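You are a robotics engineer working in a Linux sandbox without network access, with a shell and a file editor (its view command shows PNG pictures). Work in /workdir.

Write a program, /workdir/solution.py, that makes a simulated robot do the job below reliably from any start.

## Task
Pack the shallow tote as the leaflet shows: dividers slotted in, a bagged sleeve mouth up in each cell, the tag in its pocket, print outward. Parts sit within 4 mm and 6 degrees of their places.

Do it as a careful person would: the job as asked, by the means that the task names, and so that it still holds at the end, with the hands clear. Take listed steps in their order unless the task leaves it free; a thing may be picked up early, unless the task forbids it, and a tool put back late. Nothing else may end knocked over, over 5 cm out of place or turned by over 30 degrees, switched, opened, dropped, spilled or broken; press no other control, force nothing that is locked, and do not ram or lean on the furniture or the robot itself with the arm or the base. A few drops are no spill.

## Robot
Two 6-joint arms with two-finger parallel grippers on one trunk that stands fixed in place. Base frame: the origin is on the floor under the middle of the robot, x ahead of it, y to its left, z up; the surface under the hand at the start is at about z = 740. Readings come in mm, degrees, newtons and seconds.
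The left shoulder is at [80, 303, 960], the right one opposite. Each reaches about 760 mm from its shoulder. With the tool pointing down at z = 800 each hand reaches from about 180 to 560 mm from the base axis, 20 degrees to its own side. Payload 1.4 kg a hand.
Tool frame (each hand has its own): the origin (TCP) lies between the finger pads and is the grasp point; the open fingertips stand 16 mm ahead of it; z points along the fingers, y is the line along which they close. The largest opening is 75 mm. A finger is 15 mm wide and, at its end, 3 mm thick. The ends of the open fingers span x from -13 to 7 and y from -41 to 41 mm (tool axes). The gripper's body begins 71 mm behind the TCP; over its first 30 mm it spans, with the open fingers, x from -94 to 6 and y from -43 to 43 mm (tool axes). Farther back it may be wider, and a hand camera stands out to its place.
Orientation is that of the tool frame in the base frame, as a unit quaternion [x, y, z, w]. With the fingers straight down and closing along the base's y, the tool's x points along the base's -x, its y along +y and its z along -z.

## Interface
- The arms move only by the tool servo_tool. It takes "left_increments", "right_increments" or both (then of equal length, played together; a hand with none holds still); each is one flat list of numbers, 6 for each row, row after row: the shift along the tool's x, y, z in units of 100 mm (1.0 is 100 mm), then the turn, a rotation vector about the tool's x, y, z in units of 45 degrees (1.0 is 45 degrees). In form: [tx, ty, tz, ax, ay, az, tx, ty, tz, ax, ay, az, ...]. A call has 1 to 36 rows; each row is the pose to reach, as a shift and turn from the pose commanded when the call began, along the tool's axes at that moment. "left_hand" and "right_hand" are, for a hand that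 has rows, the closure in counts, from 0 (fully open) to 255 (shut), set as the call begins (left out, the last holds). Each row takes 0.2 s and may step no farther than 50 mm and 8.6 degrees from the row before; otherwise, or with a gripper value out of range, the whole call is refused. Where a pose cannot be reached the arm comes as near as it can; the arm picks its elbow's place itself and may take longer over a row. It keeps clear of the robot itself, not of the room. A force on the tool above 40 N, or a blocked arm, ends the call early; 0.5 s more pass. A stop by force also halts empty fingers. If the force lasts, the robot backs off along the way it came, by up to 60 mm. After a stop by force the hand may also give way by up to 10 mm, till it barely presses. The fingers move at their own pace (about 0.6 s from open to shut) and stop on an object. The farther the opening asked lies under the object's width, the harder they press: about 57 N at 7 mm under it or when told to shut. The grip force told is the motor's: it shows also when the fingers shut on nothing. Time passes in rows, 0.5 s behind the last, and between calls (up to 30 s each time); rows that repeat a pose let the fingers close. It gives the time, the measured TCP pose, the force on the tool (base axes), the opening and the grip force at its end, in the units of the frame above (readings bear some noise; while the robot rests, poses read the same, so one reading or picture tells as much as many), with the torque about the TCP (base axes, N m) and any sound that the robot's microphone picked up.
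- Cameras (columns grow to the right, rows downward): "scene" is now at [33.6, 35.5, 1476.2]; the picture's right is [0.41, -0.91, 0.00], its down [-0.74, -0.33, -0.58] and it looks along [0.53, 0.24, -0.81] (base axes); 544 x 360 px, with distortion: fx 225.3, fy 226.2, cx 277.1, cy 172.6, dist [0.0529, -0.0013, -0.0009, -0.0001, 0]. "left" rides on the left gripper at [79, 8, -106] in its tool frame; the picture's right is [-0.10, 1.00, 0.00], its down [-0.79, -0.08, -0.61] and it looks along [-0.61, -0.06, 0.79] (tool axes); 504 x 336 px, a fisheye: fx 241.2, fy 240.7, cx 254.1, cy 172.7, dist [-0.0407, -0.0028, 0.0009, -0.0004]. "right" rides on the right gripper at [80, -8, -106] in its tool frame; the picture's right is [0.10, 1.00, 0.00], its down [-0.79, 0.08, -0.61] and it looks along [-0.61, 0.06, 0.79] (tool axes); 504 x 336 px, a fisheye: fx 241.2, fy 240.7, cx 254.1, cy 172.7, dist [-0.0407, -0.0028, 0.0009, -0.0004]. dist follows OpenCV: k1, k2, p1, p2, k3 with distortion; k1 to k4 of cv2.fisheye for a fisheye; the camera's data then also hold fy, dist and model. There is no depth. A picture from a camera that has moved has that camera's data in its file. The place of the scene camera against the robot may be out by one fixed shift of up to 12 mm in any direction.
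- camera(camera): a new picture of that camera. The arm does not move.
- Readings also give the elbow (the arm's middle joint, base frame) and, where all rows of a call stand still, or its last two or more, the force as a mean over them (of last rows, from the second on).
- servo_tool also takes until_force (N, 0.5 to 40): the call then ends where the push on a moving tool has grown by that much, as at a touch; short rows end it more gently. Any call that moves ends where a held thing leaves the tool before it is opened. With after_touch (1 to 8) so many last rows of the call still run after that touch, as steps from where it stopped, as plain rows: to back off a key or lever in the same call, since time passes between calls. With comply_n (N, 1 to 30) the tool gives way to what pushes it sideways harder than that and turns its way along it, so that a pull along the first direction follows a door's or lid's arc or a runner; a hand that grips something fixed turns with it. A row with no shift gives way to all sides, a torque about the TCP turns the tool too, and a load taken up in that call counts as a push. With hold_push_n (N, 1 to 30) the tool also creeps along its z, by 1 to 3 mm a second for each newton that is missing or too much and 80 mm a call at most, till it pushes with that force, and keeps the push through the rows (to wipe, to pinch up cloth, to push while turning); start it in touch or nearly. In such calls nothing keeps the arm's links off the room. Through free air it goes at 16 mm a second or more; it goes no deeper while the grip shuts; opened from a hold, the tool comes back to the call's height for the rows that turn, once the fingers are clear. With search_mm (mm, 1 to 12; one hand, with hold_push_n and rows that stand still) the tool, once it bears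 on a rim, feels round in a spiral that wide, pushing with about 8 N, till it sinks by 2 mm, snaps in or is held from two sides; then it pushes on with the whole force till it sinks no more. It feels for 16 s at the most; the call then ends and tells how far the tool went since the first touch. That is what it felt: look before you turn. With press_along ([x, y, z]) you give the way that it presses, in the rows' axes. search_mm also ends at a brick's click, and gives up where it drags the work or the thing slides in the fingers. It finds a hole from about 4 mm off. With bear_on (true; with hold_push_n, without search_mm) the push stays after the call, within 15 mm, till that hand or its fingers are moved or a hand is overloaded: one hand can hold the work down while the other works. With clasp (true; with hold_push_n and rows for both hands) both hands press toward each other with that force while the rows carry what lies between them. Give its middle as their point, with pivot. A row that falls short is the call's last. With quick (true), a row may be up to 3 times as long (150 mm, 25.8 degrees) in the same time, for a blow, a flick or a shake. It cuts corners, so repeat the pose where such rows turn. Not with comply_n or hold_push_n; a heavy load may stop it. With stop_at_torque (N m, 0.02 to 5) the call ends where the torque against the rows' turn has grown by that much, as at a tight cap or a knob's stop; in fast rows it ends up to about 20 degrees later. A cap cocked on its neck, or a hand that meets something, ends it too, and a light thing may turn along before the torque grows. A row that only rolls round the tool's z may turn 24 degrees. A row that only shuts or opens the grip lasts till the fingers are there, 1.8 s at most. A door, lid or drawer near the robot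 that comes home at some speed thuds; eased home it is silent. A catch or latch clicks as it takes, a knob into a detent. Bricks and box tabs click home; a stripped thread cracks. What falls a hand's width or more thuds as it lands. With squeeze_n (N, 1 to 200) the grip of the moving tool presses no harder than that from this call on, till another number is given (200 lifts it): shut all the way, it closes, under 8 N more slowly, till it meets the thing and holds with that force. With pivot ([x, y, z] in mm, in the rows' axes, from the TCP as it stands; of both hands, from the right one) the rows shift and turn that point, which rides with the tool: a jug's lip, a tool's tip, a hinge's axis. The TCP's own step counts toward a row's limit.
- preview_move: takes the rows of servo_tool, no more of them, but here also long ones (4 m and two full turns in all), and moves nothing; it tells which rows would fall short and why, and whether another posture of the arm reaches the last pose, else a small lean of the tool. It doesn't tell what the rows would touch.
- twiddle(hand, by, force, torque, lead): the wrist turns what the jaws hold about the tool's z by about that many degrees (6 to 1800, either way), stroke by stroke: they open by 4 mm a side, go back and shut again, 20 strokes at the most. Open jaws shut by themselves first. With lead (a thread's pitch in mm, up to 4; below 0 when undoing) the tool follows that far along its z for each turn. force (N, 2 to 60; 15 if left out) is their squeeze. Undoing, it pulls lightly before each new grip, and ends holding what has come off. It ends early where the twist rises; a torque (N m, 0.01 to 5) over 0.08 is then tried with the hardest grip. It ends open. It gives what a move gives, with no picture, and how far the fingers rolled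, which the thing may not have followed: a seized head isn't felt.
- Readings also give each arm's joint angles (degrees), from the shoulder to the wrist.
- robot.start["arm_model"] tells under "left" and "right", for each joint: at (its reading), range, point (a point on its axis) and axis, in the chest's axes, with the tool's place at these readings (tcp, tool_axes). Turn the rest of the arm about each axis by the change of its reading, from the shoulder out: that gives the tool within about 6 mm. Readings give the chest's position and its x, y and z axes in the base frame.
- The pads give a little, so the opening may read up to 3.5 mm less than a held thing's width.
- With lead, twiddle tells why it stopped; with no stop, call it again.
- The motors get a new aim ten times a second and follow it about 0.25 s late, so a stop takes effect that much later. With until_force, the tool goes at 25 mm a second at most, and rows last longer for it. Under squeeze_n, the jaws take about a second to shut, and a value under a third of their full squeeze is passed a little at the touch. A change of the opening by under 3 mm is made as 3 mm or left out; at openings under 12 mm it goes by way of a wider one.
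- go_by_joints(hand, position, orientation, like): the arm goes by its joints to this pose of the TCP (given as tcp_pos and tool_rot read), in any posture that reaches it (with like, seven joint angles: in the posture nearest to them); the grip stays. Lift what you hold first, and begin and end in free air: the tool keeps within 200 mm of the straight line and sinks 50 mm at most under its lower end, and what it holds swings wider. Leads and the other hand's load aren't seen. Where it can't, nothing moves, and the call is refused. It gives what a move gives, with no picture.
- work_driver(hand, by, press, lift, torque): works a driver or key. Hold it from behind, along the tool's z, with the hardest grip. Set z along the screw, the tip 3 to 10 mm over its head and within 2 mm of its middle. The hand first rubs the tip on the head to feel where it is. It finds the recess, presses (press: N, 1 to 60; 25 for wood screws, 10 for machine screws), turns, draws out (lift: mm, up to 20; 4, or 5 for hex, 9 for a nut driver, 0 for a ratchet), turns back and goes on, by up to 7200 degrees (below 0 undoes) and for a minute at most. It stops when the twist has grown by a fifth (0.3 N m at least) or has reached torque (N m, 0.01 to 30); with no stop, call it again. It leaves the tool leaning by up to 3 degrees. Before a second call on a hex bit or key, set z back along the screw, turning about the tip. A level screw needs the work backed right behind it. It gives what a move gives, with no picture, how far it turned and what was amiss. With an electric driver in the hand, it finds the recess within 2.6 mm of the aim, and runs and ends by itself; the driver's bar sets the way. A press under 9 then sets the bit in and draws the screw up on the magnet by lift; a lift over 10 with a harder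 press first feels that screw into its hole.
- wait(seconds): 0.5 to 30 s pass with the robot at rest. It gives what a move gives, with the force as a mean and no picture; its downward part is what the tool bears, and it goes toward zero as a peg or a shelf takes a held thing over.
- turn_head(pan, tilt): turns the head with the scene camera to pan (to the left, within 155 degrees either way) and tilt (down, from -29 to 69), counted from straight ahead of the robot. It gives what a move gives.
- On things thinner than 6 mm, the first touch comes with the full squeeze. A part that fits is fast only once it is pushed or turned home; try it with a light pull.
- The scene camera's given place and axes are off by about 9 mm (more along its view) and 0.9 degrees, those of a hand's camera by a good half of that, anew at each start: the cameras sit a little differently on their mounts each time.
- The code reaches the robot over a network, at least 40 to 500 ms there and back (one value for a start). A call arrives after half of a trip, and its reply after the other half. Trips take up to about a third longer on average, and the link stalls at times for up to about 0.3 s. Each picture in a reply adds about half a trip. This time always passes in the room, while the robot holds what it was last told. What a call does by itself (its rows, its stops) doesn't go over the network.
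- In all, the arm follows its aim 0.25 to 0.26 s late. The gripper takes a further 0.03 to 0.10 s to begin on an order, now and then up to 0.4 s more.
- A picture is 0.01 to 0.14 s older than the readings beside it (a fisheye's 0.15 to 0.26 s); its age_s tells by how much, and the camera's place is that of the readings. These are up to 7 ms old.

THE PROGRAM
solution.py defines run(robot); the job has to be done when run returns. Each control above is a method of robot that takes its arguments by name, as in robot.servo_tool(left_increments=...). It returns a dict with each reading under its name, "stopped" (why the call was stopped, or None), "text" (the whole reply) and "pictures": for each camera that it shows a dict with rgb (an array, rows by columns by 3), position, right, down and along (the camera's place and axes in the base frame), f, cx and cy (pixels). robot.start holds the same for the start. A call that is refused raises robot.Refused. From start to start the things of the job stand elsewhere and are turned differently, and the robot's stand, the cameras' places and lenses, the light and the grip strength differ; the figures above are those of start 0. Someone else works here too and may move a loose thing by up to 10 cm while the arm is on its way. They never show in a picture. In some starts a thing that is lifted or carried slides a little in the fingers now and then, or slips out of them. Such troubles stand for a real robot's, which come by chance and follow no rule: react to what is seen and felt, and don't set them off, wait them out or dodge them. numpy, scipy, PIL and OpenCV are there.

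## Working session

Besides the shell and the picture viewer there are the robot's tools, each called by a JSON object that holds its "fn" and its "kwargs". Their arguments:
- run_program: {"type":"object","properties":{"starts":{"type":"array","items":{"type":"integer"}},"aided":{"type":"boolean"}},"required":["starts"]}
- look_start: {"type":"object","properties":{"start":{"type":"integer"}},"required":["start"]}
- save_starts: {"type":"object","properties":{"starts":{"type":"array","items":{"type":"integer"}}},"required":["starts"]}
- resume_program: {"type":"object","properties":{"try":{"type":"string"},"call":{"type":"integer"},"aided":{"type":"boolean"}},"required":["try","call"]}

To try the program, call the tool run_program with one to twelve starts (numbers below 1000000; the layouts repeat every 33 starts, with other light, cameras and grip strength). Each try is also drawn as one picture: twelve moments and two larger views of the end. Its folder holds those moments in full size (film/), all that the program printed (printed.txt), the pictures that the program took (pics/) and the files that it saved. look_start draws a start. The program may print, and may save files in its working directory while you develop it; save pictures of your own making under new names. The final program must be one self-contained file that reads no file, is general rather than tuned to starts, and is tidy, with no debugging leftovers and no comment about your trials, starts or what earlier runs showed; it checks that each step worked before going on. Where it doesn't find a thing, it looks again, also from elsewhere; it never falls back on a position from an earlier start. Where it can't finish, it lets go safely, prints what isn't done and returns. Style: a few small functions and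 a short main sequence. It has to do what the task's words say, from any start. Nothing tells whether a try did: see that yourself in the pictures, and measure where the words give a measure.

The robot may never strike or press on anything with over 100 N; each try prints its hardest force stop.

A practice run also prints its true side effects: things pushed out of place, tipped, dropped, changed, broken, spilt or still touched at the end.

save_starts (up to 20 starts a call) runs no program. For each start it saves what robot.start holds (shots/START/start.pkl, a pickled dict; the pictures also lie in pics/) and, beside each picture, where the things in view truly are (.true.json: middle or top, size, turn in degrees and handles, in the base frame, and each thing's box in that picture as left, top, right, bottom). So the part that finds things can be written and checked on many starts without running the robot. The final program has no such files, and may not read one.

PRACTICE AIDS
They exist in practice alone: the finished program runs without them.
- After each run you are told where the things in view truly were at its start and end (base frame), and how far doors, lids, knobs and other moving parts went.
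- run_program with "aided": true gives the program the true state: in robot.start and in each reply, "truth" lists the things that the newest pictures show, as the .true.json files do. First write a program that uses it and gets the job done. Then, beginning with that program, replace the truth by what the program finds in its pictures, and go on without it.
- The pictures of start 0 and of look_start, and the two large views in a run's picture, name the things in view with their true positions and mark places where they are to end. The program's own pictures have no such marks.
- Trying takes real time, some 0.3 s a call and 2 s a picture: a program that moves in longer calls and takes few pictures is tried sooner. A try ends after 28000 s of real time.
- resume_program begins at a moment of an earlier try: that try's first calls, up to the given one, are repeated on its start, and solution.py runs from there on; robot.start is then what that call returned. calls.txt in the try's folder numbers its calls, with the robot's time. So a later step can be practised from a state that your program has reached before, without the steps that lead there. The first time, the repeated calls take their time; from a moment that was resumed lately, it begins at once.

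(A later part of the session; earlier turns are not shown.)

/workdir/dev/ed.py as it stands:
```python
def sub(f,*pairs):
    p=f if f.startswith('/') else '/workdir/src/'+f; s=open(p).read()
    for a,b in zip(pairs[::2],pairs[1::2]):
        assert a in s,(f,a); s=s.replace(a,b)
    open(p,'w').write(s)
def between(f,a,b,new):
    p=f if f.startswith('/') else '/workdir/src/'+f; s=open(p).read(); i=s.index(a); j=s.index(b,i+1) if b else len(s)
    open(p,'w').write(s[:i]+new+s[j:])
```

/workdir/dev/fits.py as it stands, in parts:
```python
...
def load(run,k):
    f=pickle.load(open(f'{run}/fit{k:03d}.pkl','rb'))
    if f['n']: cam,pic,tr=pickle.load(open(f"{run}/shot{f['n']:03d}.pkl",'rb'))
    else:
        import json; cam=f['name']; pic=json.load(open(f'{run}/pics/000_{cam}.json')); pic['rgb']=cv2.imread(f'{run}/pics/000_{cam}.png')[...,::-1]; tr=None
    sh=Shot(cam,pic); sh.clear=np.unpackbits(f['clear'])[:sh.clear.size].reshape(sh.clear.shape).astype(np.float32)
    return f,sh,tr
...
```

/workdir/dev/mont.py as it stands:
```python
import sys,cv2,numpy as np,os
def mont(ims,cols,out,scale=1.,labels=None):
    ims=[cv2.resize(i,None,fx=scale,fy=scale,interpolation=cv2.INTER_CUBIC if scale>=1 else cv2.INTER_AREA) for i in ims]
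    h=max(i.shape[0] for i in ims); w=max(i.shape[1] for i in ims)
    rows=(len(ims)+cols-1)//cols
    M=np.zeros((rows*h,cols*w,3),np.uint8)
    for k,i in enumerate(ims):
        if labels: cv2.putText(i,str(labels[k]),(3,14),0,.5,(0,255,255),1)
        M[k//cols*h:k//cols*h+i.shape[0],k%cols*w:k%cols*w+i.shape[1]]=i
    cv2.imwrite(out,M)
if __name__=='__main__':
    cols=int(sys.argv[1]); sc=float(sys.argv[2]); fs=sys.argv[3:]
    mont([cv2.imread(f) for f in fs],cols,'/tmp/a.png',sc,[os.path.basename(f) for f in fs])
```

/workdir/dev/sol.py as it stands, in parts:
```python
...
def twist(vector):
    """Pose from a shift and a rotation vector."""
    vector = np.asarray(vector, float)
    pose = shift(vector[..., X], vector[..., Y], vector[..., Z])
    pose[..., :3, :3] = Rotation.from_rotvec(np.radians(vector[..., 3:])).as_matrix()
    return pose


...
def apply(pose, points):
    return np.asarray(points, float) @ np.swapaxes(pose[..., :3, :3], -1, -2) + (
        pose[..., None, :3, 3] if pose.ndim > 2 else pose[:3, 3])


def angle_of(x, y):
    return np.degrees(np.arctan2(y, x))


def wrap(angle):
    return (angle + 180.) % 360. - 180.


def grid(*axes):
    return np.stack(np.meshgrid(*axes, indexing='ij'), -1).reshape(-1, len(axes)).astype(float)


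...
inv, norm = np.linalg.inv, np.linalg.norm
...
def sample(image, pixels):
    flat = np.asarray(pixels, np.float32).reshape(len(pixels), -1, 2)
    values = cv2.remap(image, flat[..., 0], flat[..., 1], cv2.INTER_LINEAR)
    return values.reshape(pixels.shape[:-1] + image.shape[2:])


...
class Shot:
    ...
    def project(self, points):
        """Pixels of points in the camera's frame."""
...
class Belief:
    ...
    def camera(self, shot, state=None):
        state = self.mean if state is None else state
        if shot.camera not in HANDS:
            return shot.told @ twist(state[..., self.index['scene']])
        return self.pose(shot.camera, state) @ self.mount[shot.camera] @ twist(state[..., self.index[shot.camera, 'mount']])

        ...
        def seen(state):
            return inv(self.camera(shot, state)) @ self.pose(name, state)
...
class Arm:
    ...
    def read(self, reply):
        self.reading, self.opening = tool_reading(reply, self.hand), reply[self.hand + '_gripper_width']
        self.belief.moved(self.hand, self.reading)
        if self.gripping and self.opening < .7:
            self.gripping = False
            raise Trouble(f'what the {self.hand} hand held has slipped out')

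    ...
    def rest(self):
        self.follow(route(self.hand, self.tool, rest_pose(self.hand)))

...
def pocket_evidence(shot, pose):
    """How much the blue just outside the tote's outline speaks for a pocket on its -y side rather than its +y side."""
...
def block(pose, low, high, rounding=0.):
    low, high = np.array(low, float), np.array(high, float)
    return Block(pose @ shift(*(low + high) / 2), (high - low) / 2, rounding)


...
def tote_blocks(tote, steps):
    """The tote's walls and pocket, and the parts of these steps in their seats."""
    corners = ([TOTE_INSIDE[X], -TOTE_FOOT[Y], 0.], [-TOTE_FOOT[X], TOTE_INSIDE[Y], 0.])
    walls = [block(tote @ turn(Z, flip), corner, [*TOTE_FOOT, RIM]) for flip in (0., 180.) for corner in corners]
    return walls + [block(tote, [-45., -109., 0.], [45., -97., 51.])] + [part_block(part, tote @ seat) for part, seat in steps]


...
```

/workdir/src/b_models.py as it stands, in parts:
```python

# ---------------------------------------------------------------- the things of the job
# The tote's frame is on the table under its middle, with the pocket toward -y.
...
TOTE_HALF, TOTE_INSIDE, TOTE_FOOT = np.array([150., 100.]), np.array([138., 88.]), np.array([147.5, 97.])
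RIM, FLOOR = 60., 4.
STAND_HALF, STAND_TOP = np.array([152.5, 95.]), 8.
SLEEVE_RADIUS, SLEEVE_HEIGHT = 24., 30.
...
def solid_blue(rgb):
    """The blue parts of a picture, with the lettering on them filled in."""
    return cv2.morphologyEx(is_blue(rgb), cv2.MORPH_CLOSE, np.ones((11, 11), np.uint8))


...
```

```bash
cd /workdir; cat dev/log.py; cat dev/build.py; cat dev/fits.py; cat dev/ed.py; cat dev/hist.py; cat dev/t_fit.py; ls runs
```

```text
import pickle as _pk, time as _tm, sys as _sys
np.set_printoptions(precision=2, suppress=True, linewidth=220, formatter=dict(float=lambda v: '%g' % (round(v, 2) + 0.)))
_logf = open('log.txt', 'w')
_N = dict(shot=0, fit=0, calls=0, t0=_tm.time(), clock=0.)
def log(*a):
    print('[%d t%.0f]' % (_N['calls'], _N['clock']), *a, file=_logf, flush=True)
class _Proxy:
    def __init__(s, robot): s._r = robot; s.start = robot.start; s.Refused = robot.Refused; s.truth = robot.start.get('truth')
    def __getattr__(s, name):
        f = getattr(s._r, name)
        def call(**k):
            _N['calls'] += 1
            r = f(**k)
            _N['clock'] = r.get('clock', _N['clock'])
            if name == 'camera':
                _N['shot'] += 1; _N['last'] = r.get('truth')
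                r['pictures'][k['camera']]['n'] = _N['calls']
                _pk.dump((k['camera'], r['pictures'][k['camera']], r.get('truth')), open('shot%03d.pkl' % _N['calls'], 'wb'))
            elif r.get('stopped') or 'hear' in r.get('text', '').lower() or 'sound' in r.get('text', '').lower():
                log('REPLY', name, r.get('stopped'), '|', r['text'][:30].replace('\n', ' '), {k: v for k, v in r.items() if 'sound' in k or 'hear' in k})
            return r
        return call
_fit_edges = fit_edges
def fit_edges(shot, model, pose, prior):
    fit = _fit_edges(shot, model, pose, prior)
    _N['lastfit'] = (fit, pose, prior, model)
    return fit
_observe = Belief.observe
def _obs(self, shot, name, model, *a, **k):
    ok = _observe(self, shot, name, model, *a, **k)
    fit, pose, prior, model = _N['lastfit']
    n = shot.picture.get('n', 0); _N['fit'] += 1
    extra = self[name].round(1) if name in ('tote', 'stand') else ''
    b = _N.get('bench')
    if name == 'part' and b:
        rel = inv(self.pose('tote')) @ self.pose('part'); part, seat = min([s for s in STEPS if s.part is b.tracked], key=lambda s: norm((s.seat - rel)[:2, 3]))
        seats = seat @ turn(Z, part.turns); e = untwist(inv(seats) @ rel); e = e[abs(e[:, 5]).argmin()]
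        extra = 'seat %s' % e.round(1) if norm(e[:2]) < 40 else 'at %s' % self.pose('part')[:3, 3].round(1)
    tr = _N.get('last') or []
    if name == 'part' and b and tr:
        P = self.pose('part') @ shift(z=-b.tracked.size[Z] / 2); c = P[:3, 3]
        t = min(tr, key=lambda t: norm(t['centre'] - c) + 1e3 * (b.tracked.name.split()[0] not in t['name']))
        to = [q for q in tr if 'blue tote' in q['name']]
        d = c - t['centre']
        if to and not isinstance(extra, str): pass
        if to and extra.startswith('seat'):
            d = d - ((self.pose('tote') @ shift(0, -4, 30))[:3, 3] - to[0]['centre']); d = P[:3, :3].T @ d
        extra += ' err %s tilt %s/%.0f' % (d.round(0), t['tilt'], np.degrees(np.arccos(min(1, P[2, 2]))))
    log('f%d' % _N['fit'], shot.camera[0], name, 'ok' if ok else 'FAIL', fit.found, '%.2f/%.2f' % (fit.share, fit.even_share), fit.offset.round(1), 'm%.1f' % np.sqrt(fit.offset @ inv(prior) @ fit.offset), extra)
    final = pose @ twist(fit.offset)
    _pk.dump(dict(n=n, name=name, ok=ok, pose=pose, prior=prior, fit=tuple(fit), edges=model.edges(inv(final)[:3, 3]), clear=np.packbits(shot.clear > .5), camera=self.camera(shot),
                  joints=dict(self.joints), mean=self.mean.copy(), feature=model.feature.__name__, tote=self.pose('tote'), done=len(b.placed) if b else 0, held=bool(b and b.holder)), open('fit%03d.pkl' % _N['fit'], 'wb'))
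    return ok
Belief.observe = _obs
_binit = Bench.__init__
def _bi(self, robot):
    _binit(self, robot); _N['bench'] = self
Bench.__init__ = _bi
def _traced(name):
    f = globals()[name]
    def g(*a, **k):
        log('==', name, 'step', len(_N['bench'].placed))
        try: return f(*a, **k)
        except Trouble as t:
            log('!!', name, t)
            if not getattr(t, 'told', 0): t.told = 1; print('t%.0f' % _N['clock'], 'step', len(_N['bench'].placed), name, t)
            raise
    globals()[name] = g
for _n in 'take_flat insert_flat slot_in slide_into_pocket take_sleeve set_in_cell drag_tote recover set_down plan_drag find_stray survey check_seated check_sleeves'.split():
    if _n in globals(): _traced(_n)
_follow = Arm.follow
def _fol(self, poses, learn=.5):
    try:
        _follow(self, poses, learn)
    finally:
        e = self.tool[:3, 3] - poses[-1][:3, 3]
        log('mv', self.hand[0], len(poses), poses[-1][:3, 3].round(0), 'miss', e.round(1), untwist(inv(poses[-1]) @ self.tool)[3:].round(1), 'room %.0f' % room(self.hand, np.array(poses)).min(), 'w', self.opening, '' if learn else 'c')
Arm.follow = _fol
_grip = Arm.set_opening
def _gr(self, *a, **k):
    r = _grip(self, *a, **k); log('grip', self.hand, float(a[0]), self.opening); return r
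Arm.set_opening = _gr
def _score(robot):
    if robot.truth is None: return
    tr = robot.camera(camera='scene')['truth']; g = lambda n: [t for t in tr if n in t['name']]
    to = g('blue tote')
    if not to: return
    T = on_table([*to[0]['centre'][:2], to[0]['yaw']]) @ shift(0, 4.); out = []
    for part, seat in STEPS:
        c = (T @ seat @ shift(z=-part.size[Z] / 2)); ts = g(part.name)
        t = min(ts, key=lambda t: norm(t['centre'] - c[:3, 3])) if ts else None
        out.append('%.1f%s' % (norm(t['centre'] - c[:3, 3]), '/%d' % t['tilt'] if t['tilt'] else '') if t else '?')
    print('errors', ' '.join(out))
_pe = pocket_evidence
def pocket_evidence(shot, pose):
    e = _pe(shot, pose); log('pocket', shot.camera, round(float(e))); return e
if 'run' in globals():
    _run = run
    def run(robot):
        try:
            _p = _Proxy(robot); _run(_p); _score(_p)
        finally:
            print('calls', _N['calls'], 'shots', _N['shot'], 'clock', _N['clock'], 'real %.0f' % (_tm.time() - _N['t0']))
"""usage: build.py [extra dev files...]  -> /workdir/solution.py and /workdir/dev/sol.py (importable, no extras)"""
import sys,glob
body=''.join(open(f).read() for f in sorted(glob.glob('/workdir/src/[a-z]_*.py')))
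open('/workdir/dev/sol.py','w').write(body)
if sys.argv[1:]!=['-']:
    open('/workdir/solution.py','w').write(body+''.join('\n\n'+open('/workdir/dev/'+f).read() for f in sys.argv[1:]))
"""usage: fits.py run cols scale[:crop] fit numbers... -> /tmp/a.png (fits on the same picture are joined with +)"""
import sys,pickle,glob; sys.path.insert(0,'/workdir/dev')
import sol,cv2,numpy as np
from sol import *
from mont import mont
def load(run,k):
    f=pickle.load(open(f'{run}/fit{k:03d}.pkl','rb'))
    if f['n']: cam,pic,tr=pickle.load(open(f"{run}/shot{f['n']:03d}.pkl",'rb'))
    else:
        import json; cam=f['name']; pic=json.load(open(f'{run}/pics/000_{cam}.json')); pic['rgb']=cv2.imread(f'{run}/pics/000_{cam}.png')[...,::-1]; tr=None
    sh=Shot(cam,pic); sh.clear=np.unpackbits(f['clear'])[:sh.clear.size].reshape(sh.clear.shape).astype(np.float32)
    return f,sh,tr
def draw(run,ks,scale,crop=0):
    im=None
    for k in ks:
        f,sh,_=load(run,k)
        if im is None: im=cv2.resize((sh.rgb[...,::-1]*(.7+.3*sh.clear[...,None])).astype(np.uint8),None,fx=scale,fy=scale,interpolation=cv2.INTER_CUBIC)
        px=(sh.project(apply(f['pose']@twist(f['fit'][0]),f['edges'][:,:3]))+.5)*scale-.5
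        for u,v in px:
            if 0<=u<im.shape[1]-1 and 0<=v<im.shape[0]-1: cv2.circle(im,(int(round(u)),int(round(v))),1 if scale>=2 else 0,(0,0,255) if f['ok'] else (255,0,255),-1)
    if crop:
        u,v=np.clip(np.median(px,0),0,im.shape[1::-1]).astype(int); im=cv2.copyMakeBorder(im,crop,crop,crop,crop,0)[v:v+2*crop,u:u+2*crop].copy()
    return im
def find(run): return run if '/' in run else glob.glob(f'/workdir/runs/*{run}')[-1]
if __name__=='__main__':
    run=find(sys.argv[1]); sc,*crop=sys.argv[3].split(':')
    mont([draw(run,[int(k) for k in a.split('+')],float(sc),int(crop[0]) if crop else 0) for a in sys.argv[4:]],int(sys.argv[2]),'/tmp/a.png',1,sys.argv[4:])
def sub(f,*pairs):
    p=f if f.startswith('/') else '/workdir/src/'+f; s=open(p).read()
    for a,b in zip(pairs[::2],pairs[1::2]):
        assert a in s,(f,a); s=s.replace(a,b)
    open(p,'w').write(s)
def between(f,a,b,new):
    p=f if f.startswith('/') else '/workdir/src/'+f; s=open(p).read(); i=s.index(a); j=s.index(b,i+1) if b else len(s)
    open(p,'w').write(s[:i]+new+s[j:])
"""true places of the parts in the tote's frame whenever they change. usage: hist.py run"""
import sys,pickle,glob; sys.path.insert(0,'/workdir/dev')
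from sol import *
import fits
run=fits.find(sys.argv[1]); last={}
for p in sorted(glob.glob(run+'/shot*.pkl'),key=lambda p:int(p.split('shot')[-1][:-4])):
    cam,pic,tr=pickle.load(open(p,'rb')); to=[t for t in tr if 'blue tote' in t['name']]
    if not to: continue
    T=on_table([*to[0]['centre'][:2],to[0]['yaw']])@shift(0,4.); out=[]
    now=(*to[0]['centre'][:2],to[0]['yaw'])
    if last.get('tote')!=now: out.append('TOTE %s'%(now,)); last['tote']=now
    for k,(part,seat) in enumerate(STEPS):
        for t in tr:
            if part.name in t['name'] and 'stand' not in t['name']:
                d=apply(inv(T),t['centre'])-(seat@shift(z=-part.size[Z]/2))[:3,3]
                if norm(d[:2])<25 and d[2]<3:
                    if k not in last or norm(last[k]-d)>1.1: out.append('%d:%s'%(k,d.round(1).tolist())); last[k]=d
    if out: print(p.split('shot')[-1][:-4],' '.join(out))
"""replays logged fits with the current fit_edges. usage: t_fit.py names nOK [v]"""
import sys,pickle,glob,time; sys.path.insert(0,'/workdir/dev')
import sol; from sol import *
import fits
np.set_printoptions(precision=1,suppress=True,linewidth=200)
ROUGH={'blueness':solid_blue}
def cases(names,nok,runs='/workdir/runs/01[89]*'):
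    bad,good=[],[]
    for run in sorted(glob.glob(runs)):
        for p in sorted(glob.glob(run+'/fit*.pkl')):
            f=pickle.load(open(p,'rb')); e=f['edges']
            if not f['n'] or not len(e): continue
            kind=f['name'] if f['name']!='part' else f['feature']
            if kind=='tote' and abs(e[:,0]).max()<139 and abs(e[:,1]).max()<89: kind='inner'
            if kind in names: (good if f['ok'] else bad).append((run,int(p[-7:-4]),kind))
    rng=np.random.default_rng(0)
    return bad+[good[i] for i in sorted(rng.permutation(len(good))[:nok])]
def model_of(f,kind):
    feat=getattr(sol,f['feature'])
    if kind=='stand':
        fl=[LONG,*CROSSES,TAG]; fl=fl[f['done']:] if f['done']<4 else [TAG] if f['done']<13 else []
        m=stand_model(fl); bl=[block(np.eye(4),[*-STAND_HALF,0.],[*STAND_HALF,STAND_TOP])]+[part_block(p,p.clip) for p in fl]
        def edges(eye): r=m.edges(eye); return r[~hidden(bl,eye,r[:,:3])]
        return m._replace(edges=edges)
    return Model(lambda eye:f['edges'],feat,solid_blue if kind=='tote' else feat,.33 if kind=='sheen' else .5)
def accepted(fit,m,even=.6): return fit.found>=15 and fit.share>=m.least_share and fit.even_share>=even*m.least_share and fit.surprise<=3.8
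if __name__=='__main__':
    res={}; t0=time.time()
    for run,k,kind in cases(sys.argv[1].split(','),int(sys.argv[2])):
        f,sh,_=fits.load(run,k); m=model_of(f,kind); old=Fit(*f['fit']); fit=fit_edges(sh,m,f['pose'],f['prior'])
        d=fit.offset-old.offset; moved=np.sqrt(d@inv(fit.spread+old.spread)@d)>4 and norm(d[:3])>1.5
        key=(kind,'ok' if accepted(old,m) else 'FAIL','ok' if accepted(fit,m) else 'FAIL',('better' if fit.found>old.found+2 else 'worse' if fit.found<old.found-2 else 'moved') if moved else '')
        res[key]=res.get(key,0)+1
        if sys.argv[3:] and (key[1]!=key[2] or key[3] or 'f' in sys.argv[3] and key[2]=='FAIL'): print(run[-11:],k,sh.camera[0],*key,old.found,fit.found,'%.2f/%.2f %.2f/%.2f m%.1f'%(old.share,old.even_share,fit.share,fit.even_share,fit.surprise),old.offset[:3],fit.offset[:3])
    for k in sorted(res): print(*k,res[k],end=' | ')
    print('%.0fs'%(time.time()-t0))
003_start9
004_start9
005_start20
006_start20
007_start0
008_start12
008_start14
008_start19
008_start2
008_start22
008_start23
008_start27
008_start32
008_start4
008_start8
009_start1
010_start0
010_start14
010_start2
010_start9
011_start9
012_start9
013_start0
013_start2
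013_start9
014_start2
015_start2
016_start0
016_start2
016_start9
017_start9
018_start14
018_start2
018_start6
018_start9
019_start38
019_start43
019_start46
019_start52
019_start53
019_start55
019_start57
019_start64
020_start43
```

```bash
cd /workdir; for r in runs/018* runs/019*; do echo $r $(grep pocket $r/log.txt | grep -v slide | awk '{print $4,$5}' | tr '\n' ';'); done; cat runs/019_start57/printed.txt; head -40 runs/019_start57/log.txt
```

```text
runs/018_start14 scene 14;right 112;
runs/018_start2 scene 120;right 189;
runs/018_start6 scene -22;left -112;
runs/018_start9 scene -67;right 97;left -117;
runs/019_start38 scene 111;right 173;
runs/019_start43 scene -15;left -90;
runs/019_start46 scene 20;left 68;
runs/019_start52 scene -38;left 0;left -76;
runs/019_start53 scene 38;right 152;
runs/019_start55 scene 35;left 39;right -112;left 0;right 241;
runs/019_start57 scene 69;right -111;left -112;
runs/019_start64 scene -59;left -163;
t235 step 4 take_sleeve a sleeve is not where it was
t644 step 11 set_in_cell the tote is not where it was
t768 step 12 check_seated the tag is not seen in its seat
t875 step 12 check_seated the tag is not seen in its seat
t982 step 12 check_seated the tag is not seen in its seat
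errors 0.1 0.1 0.9 0.6 1.5 2.4 0.7 1.2 0.6 1.3 2.3 0.9 204.5/2
calls 516 shots 206 clock 1129.4 real 988
[0 t0] f1 r right ok 74 0.82/0.82 [-2.7 0.4 1.5 0.3 -0.1 -0.1] m1.0 
[0 t0] f2 l left ok 82 0.91/0.91 [1.9 -1.7 0.1 0.2 0.1 -0.2] m1.0 
[0 t0] == survey step 0
[1 t5] mv r 19 [135 -580 990] miss [-0.9 1.2 1.3] [0.2 0 0.2] room 9 w 74.9 
[2 t10] mv l 17 [135 580 990] miss [-1.3 0 1.2] [-0.1 0.1 -0.1] room 32 w 74.9 
[4 t11] f3 s tote ok 174 0.98/0.95 [-1.1 0.9 6.8 0.2 0 0] m0.7 [403.4 -24.4 270.8]
[4 t11] f4 s stand ok 406 0.74/0.72 [-2.5 -4.7 1.5 -0.2 0.1 -0.7] m0.5 [421.8 -377.2 10.7]
[4 t11] pocket scene 69
[5 t19] mv r 26 [276 -129 910] miss [-0.3 -0.9 -0.3] [-0.1 0.3 0.1] room 47 w 74.9 
[6 t19] f5 r tote ok 87 0.84/0.79 [6 -3.2 -4.9 -1 -1.9 0.6] m1.8 [407.1 -19.4 271]
[6 t19] f6 r tote FAIL 57 0.46/0.45 [-5.7 8.5 -5.2 -0.7 1.1 1.7] m2.8 [407.1 -19.4 271]
[6 t19] pocket right -111
[7 t27] mv l 26 [277 84 909] miss [1.4 0.3 -1.1] [0 0.2 -0.2] room 47 w 74.9 
[8 t27] f7 l tote ok 82 0.98/0.93 [-2.4 4.7 2.2 1 1.8 -2] m2.0 [410.4 -21.2 270.6]
[8 t27] f8 l tote FAIL 47 0.40/0.22 [6.9 7.1 -4.2 -0.5 -0.6 -0.8] m1.8 [410.4 -21.2 270.6]
[8 t27] pocket left -112
[8 t27] == take_flat step 0
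[9 t29] grip right 24.0 24.1
[10 t34] mv r 16 [382 -312 829] miss [0.3 0.5 -0.1] [0 0.2 -0.5] room 53 w 24.1 
[11 t34] f9 r stand ok 347 0.95/0.67 [11.8 -1.4 -4.3 1.6 0.4 1.4] m2.9 [441.4 -379.6 10.9]
[12 t37] mv r 3 [396 -315 812] miss [-2.7 0.3 -1.6] [-0.2 0.2 0.4] room 104 w 24.1 
[13 t39] mv r 4 [396 -315 784] miss [0.5 0.7 0.1] [-0.1 -0.1 0] room 111 w 24.1 
[14 t40] grip right 0.0 3.3
[15 t43] mv r 5 [396 -315 824] miss [0.5 0 -0.8] [0.1 -0.2 0] room 102 w 3.3 c
[15 t43] == insert_flat step 0
[16 t47] mv r 15 [421 -58 856] miss [-0.6 0 1.4] [0.2 0 0] room 46 w 3.3 
[17 t47] f10 r tote ok 70 1.00/1.00 [-1.3 -4.7 2.4 -0.1 -0.2 0.1] m1.6 [423.7 -22.2 450.9]
[17 t47] f11 r tote ok 40 0.55/0.52 [-0.1 0.1 0.1 -0.1 0 0] m0.6 [423.5 -22.5 450.9]
[18 t51] mv l 9 [302 70 982] miss [-0.9 0.6 -1.1] [0.4 0.1 0.1] room 66 w 74.9 
[21 t51] f12 r tote ok 69 1.00/1.00 [-0.1 -0.2 0 0 0 0] m0.3 [423.7 -22.4 450.9]
[21 t51] f13 r tote ok 38 0.52/0.49 [0 0.1 0.1 0 0 0] m0.5 [423.6 -22.4 450.9]
[21 t51] f14 s tote ok 39 1.00/1.00 [0 0.1 0 0 0 0] m0.1 [423.5 -22.4 450.9]
[21 t51] f15 l tote ok 105 0.91/0.80 [1.2 -1.5 -2.2 0.3 0 0.1] m1.2 [424.7 -23.3 450.7]
[21 t51] f16 l tote ok 67 0.64/0.54 [0 0 -0.1 -0.1 -0.1 0.1] m0.7 [424.3 -23.2 450.8]
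[21 t51] f17 l part ok 185 0.93/0.88 [0 0.4 0.5 0.5 0.2 -0.1] m1.3 seat [1.4 5.4 75.3 0.5 0.4 -0.2] err [0 8 -1] tilt 1/1
[21 t51] f18 s part FAIL 13 1.00/1.00 [0 0.2 -0.3 0 0 0] m0.4 seat [1.4 5.4 75.3 0.5 0.4 -0.2] err [0 8 -1] tilt 1/1
[21 t51] f19 s part FAIL 13 1.00/1.00 [0 0.2 -0.3 0 0 0] m0.4 seat [1.4 5.4 75.3 0.5 0.4 -0.2] err [0 8 -1] tilt 1/1
[21 t51] f20 r part ok 52 0.96/0.96 [-0.1 -0.1 -0.3 -0.8 0.1 -0.1] m2.1 seat [1.4 5.4 75 -0.3 0.5 -0.3] err [0 7 -1] tilt 1/1
[21 t51] == slot_in step 0
[22 t55] mv r 2 [425 -53 847] miss [0.3 -1.2 0.3] [-0.1 0.2 0.1] room 58 w 3.3 
```

```bash
cd /workdir; for r in runs/019*; do echo "== $r"; cat $r/printed.txt | cut -c1-220; done; cat runs/020_start43/printed.txt | cut -c1-900
```

```text
== runs/019_start38
t144 step 3 take_sleeve a sleeve is not where it was
t273 step 6 set_in_cell what the left hand held has slipped out
calls 290 shots 114 clock 462.8 real 447
Traceback (most recent call last):
  File "solution.py", line 1748, in run
    _p = _Proxy(robot); _run(_p); _score(_p)
                        ~~~~^^^^
  File "solution.py", line 1639, in run
    if not persist(bench, next_step):
           ~~~~~~~^^^^^^^^^^^^^^^^^^
  File "solution.py", line 1613, in persist
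    return action(bench)
  File "solution.py", line 1600, in next_step
    (place_sleeve if bench.todo[0].part is SLEEVE else place_flat)(bench)
    ~~~~~~~~~~~~~~~~~~~~~~~~~~~~~~~~~~~~~~~~~~~~~~~~~~~~~~~~~~~~~~^^^^^^^
  File "solution.py", line 1519, in place_sleeve
    park_sleeve(bench, next_sleeves(bench), bench.tote[None])
    ~~~~~~~~~~~^^^^^^^^^^^^^^^^^^^^^^^^^^^^^^^^^^^^^^^^^^^^^^
  File "solution.py", line 1490, in park_sleeve
    take_sleeve(bench, pick)
    ~~~~~~~~~~~^^^^^^^^^^^^^
  File "solution.py", line 1710, in g
    try: return f(*a, **k)
                ~^^^^^^^^^
  File "solution.py", line 1479, in take_sleeve
    standing = sight_sleeve(bench, bench.look(pick.hand), pick)
  File "solution.py", line 1456, in sight_sleeve
    if not bench.see(shot, 'part'):
           ~~~~~~~~~^^^^^^^^^^^^^^
  File "solution.py", line 964, in see
    seen = observe() or lenient and shot.camera in HANDS and observe(doubts=doubts) or name == 'part' and observe(evenness=0.)
           ~~~~~~~^^
  File "solution.py", line 1677, in _obs
    ok = _observe(self, shot, name, model, *a, **k)
  File "solution.py", line 553, in observe
    fit = self.fit(shot, name, model)
  File "solution.py", line 546, in fit
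    return fit_edges(shot, model, pose, jacobian @ self.cov @ jacobian.T + LEAST_DOUBT)
  File "solution.py", line 1672, in fit_edges
    fit = _fit_edges(shot, model, pose, prior)
  File "solution.py", line 440, in fit_edges
    seen = sample(shot.clear, pixels) > .99
           ~~~~~~^^^^^^^^^^^^^^^^^^^^
  File "solution.py", line 338, in sample
    flat = np.asarray(pixels, np.float32).reshape(len(pixels), -1, 2)
ValueError: cannot reshape array of size 0 into shape (0,newaxis,2)
== runs/019_start43
t70 step 0 take_flat the stand is not where it was
t92 step 0 take_flat the stand is not where it was
t108 step 0 take_flat the stand is not where it was
t124 step 0 take_flat the stand is not where it was
t442 step 6 check_seated the sleeve is not in the middle of its seat
t528 step 6 check_seated the sleeve is not in the middle of its seat
t624 step 7 set_in_cell the tote is not where it was
t646 step 7 set_in_cell the tote is not where it was
t872 step 12 check_sleeves the tote is not where it was
t963 step 12 survey the tote and the stand were not both found
t970 step 12 survey the tote and the stand were not both found
t978 step 12 survey the tote and the stand were not both found
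t985 step 12 survey the tote and the stand were not both found
t993 step 12 survey the tote and the stand were not both found
t1000 step 12 survey the tote and the stand were not both found
t1009 step 12 survey the tote and the stand were not both found
Stopped: the tote and the stand were not both found.
Not in place: sleeve
errors 0.9 1.4 1.9 1.2 1.7 1.0 1.2 2.7 0.4 1.9 1.4 1.4 1.0
calls 531 shots 199 clock 1012.0 real 924
== runs/019_start46
t679 step 12 check_seated the tag is not seen in its seat
t770 step 12 check_seated the tag is not seen in its seat
t858 step 12 check_seated the tag is not seen in its seat
errors 0.1 1.1 0.4 0.7 0.3 2.6 1.1 1.5 2.2 0.9 1.3 1.6 0.3
calls 571 shots 227 clock 982.6 real 923
== runs/019_start52
t32 step 0 take_flat the stand is not where it was
t54 step 0 take_flat the stand is not where it was
t70 step 0 take_flat the stand is not where it was
t86 step 0 take_flat the stand is not where it was
t103 step 0 take_flat the stand is not where it was
t119 step 0 take_flat the stand is not where it was
t135 step 0 take_flat the stand is not where it was
t392 step 4 set_in_cell what the left hand held has slipped out
errors 1.2 1.2 2.1 1.7 2.3 2.9 1.1 0.8 0.1 1.1 1.1 2.7 0.4
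calls 386 shots 150 clock 772.2 real 701
== runs/019_start53
errors 0.9 0.9 0.4 0.8 2.0 1.5 0.4 1.4 1.2 1.4 0.8 1.8 1.6
calls 352 shots 137 clock 711.0 real 647
== runs/019_start55
t45 step 0 set_down what the left hand held has slipped out
t309 step 5 set_in_cell what the left hand held has slipped out
Stopped: no sleeve can be moved to a better place.
Not in place: sleeve, tag
errors 0.2 0.2 0.9 0.9 1.9 1.1 0.4 0.6 3.4 0.7 2.4 67.1 395.3
calls 354 shots 136 clock 575.0 real 554
== runs/019_start57
t235 step 4 take_sleeve a sleeve is not where it was
t644 step 11 set_in_cell the tote is not where it was
t768 step 12 check_seated the tag is not seen in its seat
t875 step 12 check_seated the tag is not seen in its seat
t982 step 12 check_seated the tag is not seen in its seat
errors 0.1 0.1 0.9 0.6 1.5 2.4 0.7 1.2 0.6 1.3 2.3 0.9 204.5/2
calls 516 shots 206 clock 1129.4 real 988
== runs/019_start64
t20 step 0 take_flat the stand is not where it was
t40 step 0 take_flat the stand is not where it was
t61 step 0 take_flat the stand is not where it was
t415 step 8 take_sleeve a sleeve is not where it was
t590 step 11 check_seated the sleeve is not in the middle of its seat
t602 step 11 take_sleeve there is no room for the fingers round a sleeve
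t682 step 12 check_seated the tag is not seen in its seat
errors 1.8 1.8 1.7 1.4 1.4 1.7 2.0 0.4 1.7 1.4 1.1 2.3 0.6
calls 459 shots 182 clock 778.1 real 748
clock: 923.2
left_tcp_pos: [416.0, 113.7, 899.3]
left_tool_rot: [-0.645, 0.761, 0.004, -0.07]
left_ft_force: [-1.1, 0.3, -0.8]
left_wrist_torque: [-0.02, 0.0, 0.05]
left_gripper_width: 58.0
left_finger_force: 0.0
left_joint angles: [18.7, 32.4, 0.0, 82.7, 69.6, 83.3, 99.0]
left_elbow: [212.9, 248.0, 1183.0]
left hand out of reach, approached as far as the arm can: row 12 (row 12: the arm would meet the other arm; short by 9.0 mm and 7.0 degrees)
right_tcp_pos: [471.1, 25.9, 911.4]
right_tool_rot: [-0.149, 0.955, 0.038, 0.252]
right_ft_force: [-0.4, -0.4, 0.6]
right_wrist_torque: [-0.02, 0.03, -0.04]
right_gripper_width: 1.6
right_finger_force: 60.5
right_joint angles: [40.3, 42.3, 0.0, 64.1, 45.9, 100.9, 19.8]
right_elbow: [210.8, -172.0, 1154.9]
left joints allow a turn about the tool's z of: [60.0, 0.0]
chest position: [-0.1, -0.0, 960.1]
chest axes: [[1.0, 0.0, 0.0], [0.0, 1.0, 0.0], [0.0, 0.0, 1.0]]
head pan, tilt: [8.0, 56.1]
['stopped', 'text', 'clock', 'left_tcp_pos', 'left_tool_rot', 'left_ft_force', 'left_wrist_torque', 'left_gripper_width', 'left_finger_force', 'left_joint angles', 'left_elbow', 'left hand out of reach, approached as far as the arm can', 'right_tcp_pos', 'right_tool_rot', 'right_ft_force', 'right_wrist_torque', 'right_gripper_width', 'right_finger_force', 'right_joint angles', 'right_elbow', "left joints allow a turn about the tool's z of", 'chest position', 'chest axes', 'head pan, tilt', 'truth', 'pictures', 'arm_model'] None
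clock: 924.3
left_tcp_pos: [415.9, 113.2, 899.4]
left_tool_rot: [-0.645, 0.761, 0.004, -0.07]
left_ft_force: [1.7, -0.9, 0.4]
left_mean force: [1.86, -0.32, -0.45]
left_wrist_torque: [0.02, 0.03, -0.01]
left_gripper_width: 58.0
left_finger_force: 0.0
left_joint angles: [18.7, 32.4, 0.0, 82.7, 69.5, 83.3, 99.1]
left_elbow: [212.9, 248.0, 1183.0]
right_tcp_pos: [471.1, 25.9, 911.4]
right_tool_rot: [-0.149, 0.955, 0.038, 0.252]
right_ft_force: [0.1, -0.5, 0.3]
right_mean force: [-0.29, -0.36, 0.52]
right_wrist_torque: [-0.01, 0.01, -0.07]
right_gripper_width: 1.6
right_finger_force: 60.5
right_joint angles: [40.3, 42.3, 0.0, 64.1, 45.9, 100.9, 19.8]
right_elbow: [210.8, -172.0, 1154.9]
left joi
```

```bash
cd /workdir; python dev/fits.py 019_start57 2 1.6 3 5 7 10; python - <<'E'
import pickle
cam,pic,tr=pickle.load(open('/workdir/runs/019_start57/shot004.pkl','rb'))
for t in tr: print(t['name'],t['centre'],t.get('yaw'))
E
```

```text
shallow blue tote [412.0, -23.0, 770.0] -89.0
long divider [423.0, -308.0, 768.0] 11.0
cross divider [481.0, -346.0, 768.0] 11.0
cross divider [490.0, -393.0, 768.0] 11.0
cross divider [499.0, -440.0, 768.0] 11.0
green tote tag [330.0, -434.0, 783.0] -79.0
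small bagged sleeve [292.0, 419.0, 755.0] -41.0
small bagged sleeve [217.0, 242.0, 755.0] 75.0
small bagged sleeve [256.0, 139.0, 755.0] -167.0
small bagged sleeve [228.0, -65.0, 755.0] 166.0
small bagged sleeve [590.0, 270.0, 755.0] -116.0
small bagged sleeve [403.0, 213.0, 755.0] 112.0
small bagged sleeve [486.0, 230.0, 755.0] -147.0
small bagged sleeve [584.0, -99.0, 755.0] 64.0
divider stand [434.0, -379.0, 753.0] -79.0
```

View /tmp/a.png

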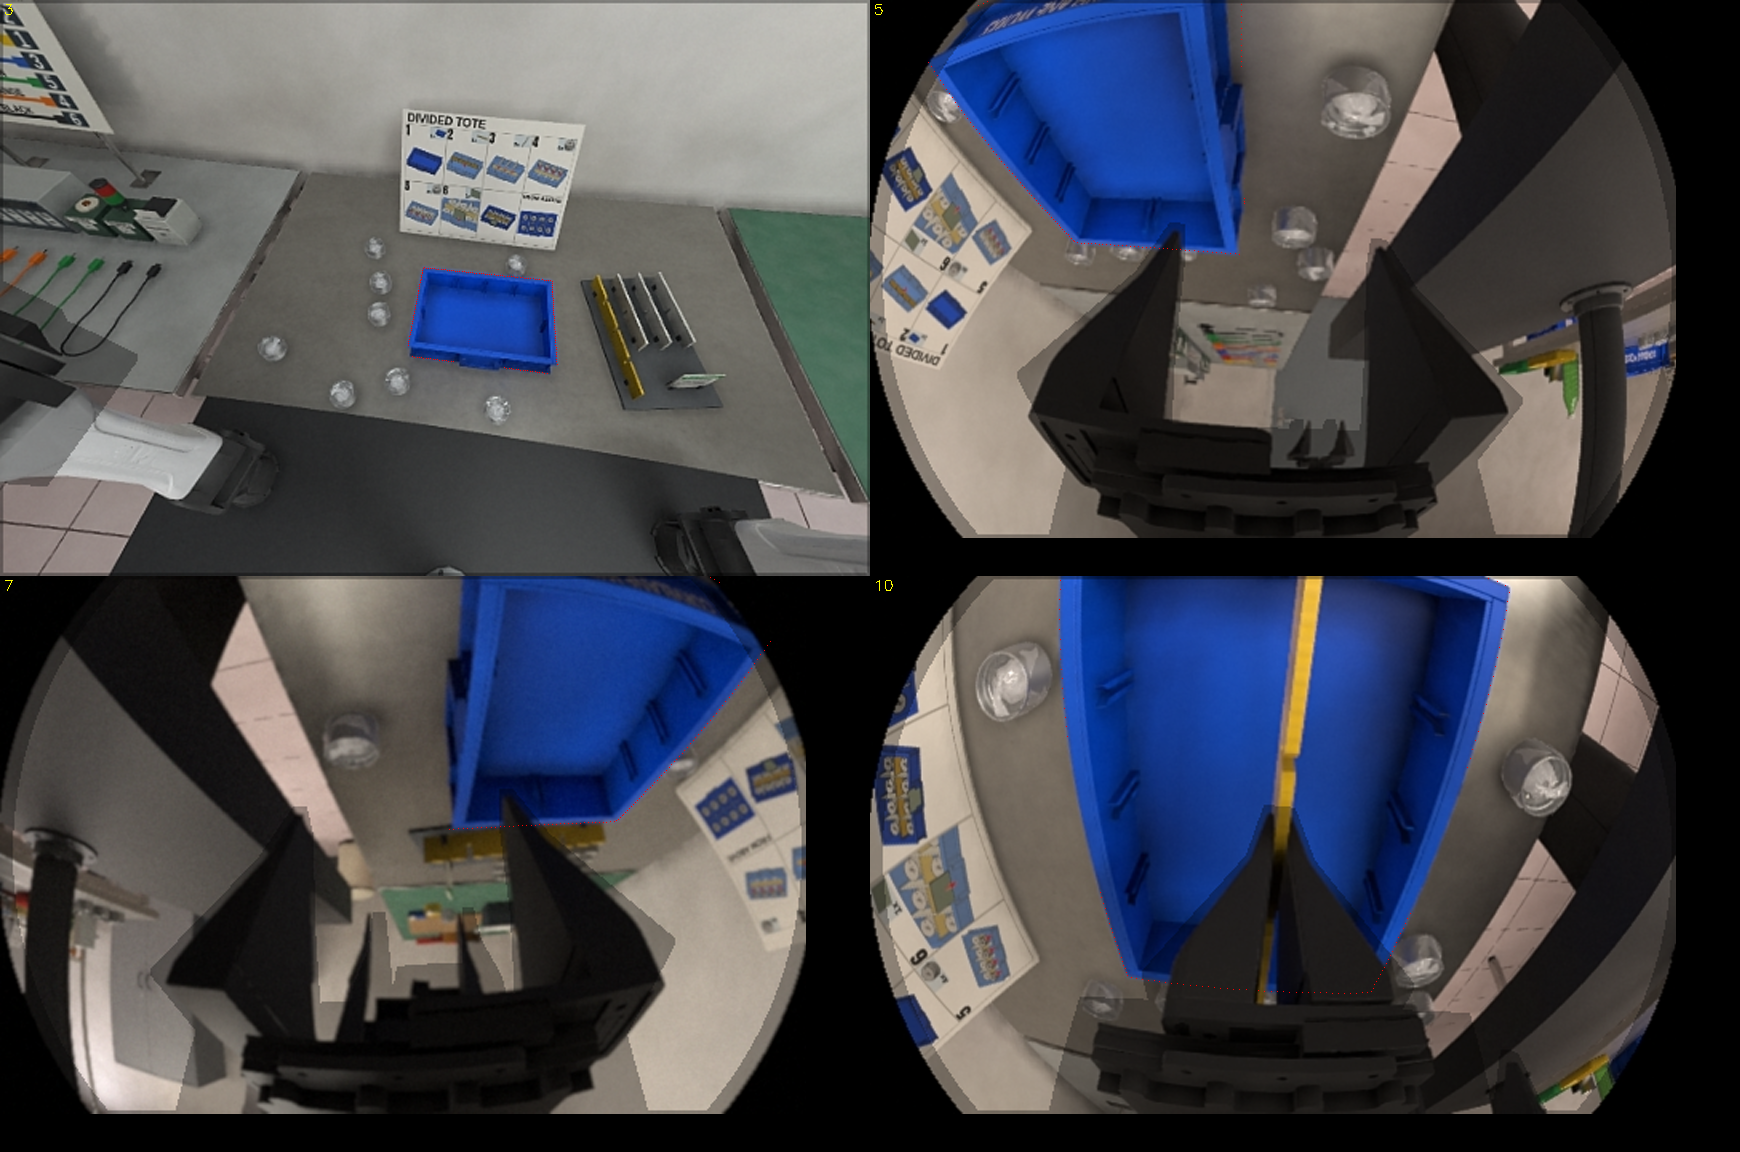

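```bash
cd /workdir; cat > /tmp/e.py <<'E'
import sys; sys.path.insert(0,'/workdir/dev')
from ed import *
between('e_find.py','def pocket_evidence','# ------','''def pocket_evidence(shot, pose):
    """How much the bulges in the tote's outline speak for a pocket on its -y side rather than its +y side, in mm."""
    eye, evidence = inv(pose)[:3, 3], 0.
    along, out, level = np.arange(-105., 106., 5.), np.arange(-14., 30.), RIM / 2
    for side in (-1, 1):
        y, z = np.array([[TOTE_HALF[Y], TOTE_FOOT[Y], POCKET[Y], POCKET[Y]], [RIM, 0., POCKET[Z], 0.]])
        wall, pocket = (side * eye[Y] + (y - side * eye[Y]) * (eye[Z] - level) / (eye[Z] - z)).reshape(2, 2).max(1)
        pixels = shot.project(apply(pose, grid(along, side * (wall + out), [level]))).reshape(len(along), -1, 2)
        extent = np.where(sample(shot.clear, pixels).min(1) > .99, sample(solid_blue(shot.rgb), pixels).sum(1) / 100., np.nan)
        left, middle, right = (np.median(extent[abs(along - x) < 16.]) for x in (-90., 0., 90.))
        if pocket > wall + 3. and abs(left - right) < 6.:
            evidence -= side * np.nan_to_num(np.clip(middle - (left + right) / 2, 0., pocket - wall) - (pocket - wall) / 2)
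    return evidence


''')
sub('e_find.py','block(tote, [-45., -109., 0.], [45., -97., 51.])','block(tote, POCKET * [-1, -1, 0], [POCKET[X], -TOTE_FOOT[Y], POCKET[Z]])')
sub('a_geo.py','RIM, FLOOR = 60., 4.\n','RIM, FLOOR, POCKET = 60., 4., np.array([45., 109., 51.])\n') if 'RIM, FLOOR' in open('/workdir/src/a_geo.py').read() else sub('b_models.py','RIM, FLOOR = 60., 4.\n','RIM, FLOOR, POCKET = 60., 4., np.array([45., 109., 51.])\n')
E
python /tmp/e.py; python dev/build.py -; cat > dev/t_pocket2.py <<'E'
import sys,pickle,glob; sys.path.insert(0,'/workdir/dev')
import sol; from sol import *
import fits
for run in sorted(glob.glob('/workdir/runs/01[89]*')):
    first=[];rest={'s':[], 'h':[]}; seen=set()
    for p in sorted(glob.glob(run+'/fit*.pkl')):
        f=pickle.load(open(p,'rb'))
        if f['name']!='tote' or not f['ok'] or f['n'] in seen or f['done']>=12: continue
        seen.add(f['n']); k=int(p[-7:-4])
        f,sh,tr=fits.load(run,k); to=[t for t in tr if 'blue tote' in t['name']]
        if not to: continue
        sgn=1 if abs(wrap(angle_of(*f['tote'][:2,0])-to[0]['yaw']))<90 else -1
        e=sgn*pocket_evidence(sh,f['pose']@twist(f['fit'][0]))
        if k<12 and f['done']==0: first.append('%s%.1f'%(sh.camera[0],e))
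        rest['s' if sh.camera=='scene' else 'h'].append((e,k))
    print(run[-11:],' '.join(first),'|',*['%s n%d +%d -%d %s'%(c,len(v),sum(e>1 for e,k in v),sum(e<-1 for e,k in v),[(round(float(e),1),k) for e,k in v if e<-1][:5]) for c,v in rest.items()])
E
python dev/t_pocket2.py
```

```text
018_start14 s14.0 r112.5 r0.0 r0.0 | s n18 +15 -0 [] h n112 +39 -0 []
/018_start2 s119.6 r210.3 r241.9 r182.8 | s n13 +12 -0 [] h n124 +30 -2 [(-2.4, 261), (-4.7, 271)]
/018_start6 s22.4 l112.5 l0.0 l0.0 | s n12 +9 -0 [] h n113 +33 -2 [(-3.0, 294), (-3.0, 308)]
/018_start9 s67.3 r-99.6 l118.8 r0.0 | s n12 +12 -0 [] h n107 +26 -3 [(-99.6, 5), (-1.3, 283), (-1.5, 291)]
019_start38 s110.9 r183.9 r0.0 r0.0 | s n15 +10 -2 [(-6.4, 44), (-1.1, 118)] h n79 +35 -1 [(-1.2, 231)]
019_start43 s14.8 l82.5 l0.0 | s n16 +14 -0 [] h n110 +28 -0 []
019_start46 s20.2 l75.0 r0.0 r0.0 | s n10 +10 -0 [] h n110 +42 -0 []
019_start52 s37.5 l-0.0 l82.3 s44.3 | s n19 +15 -0 [] h n80 +10 -7 [(-5.7, 44), (-7.0, 58), (-7.1, 65), (-7.5, 148), (-2.1, 165)]
019_start53 s35.4 r262.5 r0.0 r0.0 | s n10 +6 -3 [(-8.8, 47), (-8.6, 60), (-2.8, 79)] h n83 +26 -0 []
019_start55 s35.0 l108.1 r-112.5 l0.0 | s n19 +16 -0 [] h n90 +28 -1 [(-112.5, 8)]
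019_start57 s68.7 r-111.6 l-112.5 r-0.0 | s n12 +12 -0 [] h n97 +31 -2 [(-111.6, 5), (-112.5, 7)]
019_start64 s58.7 l-32.5 s63.6 | s n17 +15 -0 [] h n98 +28 -1 [(-32.5, 5)]Traceback (most recent call last):
  File "/tmp/e.py", line 3, in <module>
    between('e_find.py','def pocket_evidence','# ------','''def pocket_evidence(shot, pose):
    ~~~~~~~^^^^^^^^^^^^^^^^^^^^^^^^^^^^^^^^^^^^^^^^^^^^^^^^^^^^^^^^^^^^^^^^^^^^^^^^^^^^^^^^^
        """How much the bulges in the tote's outline speak for a pocket on its -y side rather than its +y side, in mm."""
        ^^^^^^^^^^^^^^^^^^^^^^^^^^^^^^^^^^^^^^^^^^^^^^^^^^^^^^^^^^^^^^^^^^^^^^^^^^^^^^^^^^^^^^^^^^^^^^^^^^^^^^^^^^^^^^^^^
    ...<12 lines>...
    
    
    ''')
    ^^^^
  File "/workdir/dev/ed.py", line 7, in between
    p=f if f.startswith('/') else '/workdir/src/'+f; s=open(p).read(); i=s.index(a); j=s.index(b,i+1) if b else len(s)
                                                                                       ~~~~~~~^^^^^^^
ValueError: substring not found
```

```bash
cd /workdir; sed -i "s/'def pocket_evidence','# ------'/'def pocket_evidence',None/; s/sub('e_find.py','block(tote/sub('f_bench.py','block(tote/" /tmp/e.py; python - <<'E'
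s=open('/tmp/e.py').read()
s=s.replace("    return evidence\n\n\n'''","    return evidence\n'''")
open('/tmp/e.py','w').write(s)
E
python /tmp/e.py; python dev/build.py -; grep -n POCKET src/*.py | cut -c1-150; python dev/t_pocket2.py
```

```text
src/b_models.py:9:RIM, FLOOR, POCKET = 60., 4., np.array([45., 109., 51.])
src/e_find.py:94:        y, z = np.array([[TOTE_HALF[Y], TOTE_FOOT[Y], POCKET[Y], POCKET[Y]], [RIM, 0., POCKET[Z], 0.]])
src/f_bench.py:23:    return walls + [block(tote, POCKET * [-1, -1, 0], [POCKET[X], -TOTE_FOOT[Y], POCKET[Z]])] + [part_block(part, tote @ seat) for p
018_start14 s5.3 r5.2 r0.0 r0.0 | s n18 +10 -0 [] h n112 +5 -0 []
/018_start2 s2.9 r1.5 r0.0 r0.0 | s n13 +5 -0 [] h n124 +5 -0 []
/018_start6 s5.8 l5.2 l0.0 l0.0 | s n12 +5 -0 [] h n113 +1 -4 [(-2.9, 69), (-2.9, 79), (-2.2, 151), (-2.5, 161)]
/018_start9 s1.3 r1.7 l1.5 r0.1 | s n12 +9 -0 [] h n107 +12 -2 [(-2.3, 64), (-2.6, 106)]
019_start38 s1.5 r1.3 r-1.9 r-1.8 | s n15 +9 -0 [] h n79 +9 -5 [(-1.9, 8), (-1.8, 10), (-1.6, 18), (-1.8, 119), (-1.8, 143)]
019_start43 s5.8 l5.1 l0.0 | s n16 +10 -0 [] h n110 +2 -5 [(-1.6, 36), (-3.0, 82), (-2.9, 140), (-2.8, 155), (-2.4, 165)]
019_start46 s5.3 l5.0 r0.0 r0.0 | s n10 +3 -0 [] h n110 +2 -0 []
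019_start52 s3.9 l2.6 l0.9 s4.2 | s n19 +13 -0 [] h n80 +2 -5 [(-1.7, 96), (-3.5, 148), (-2.6, 165), (-2.5, 174), (-3.7, 255)]
019_start53 s1.4 r-0.8 r-1.5 r-1.5 | s n10 +3 -0 [] h n83 +8 -2 [(-1.5, 8), (-1.5, 10)]
019_start55 s1.5 l1.3 r1.5 l1.8 | s n19 +3 -0 [] h n90 +7 -0 []
019_start57 s2.3 r1.0 l1.1 r0.2 | s n12 +6 -0 [] h n97 +10 -1 [(-2.4, 63)]
019_start64 s3.3 l0.7 s3.3 | s n17 +9 -0 [] h n98 +0 -0 []
```

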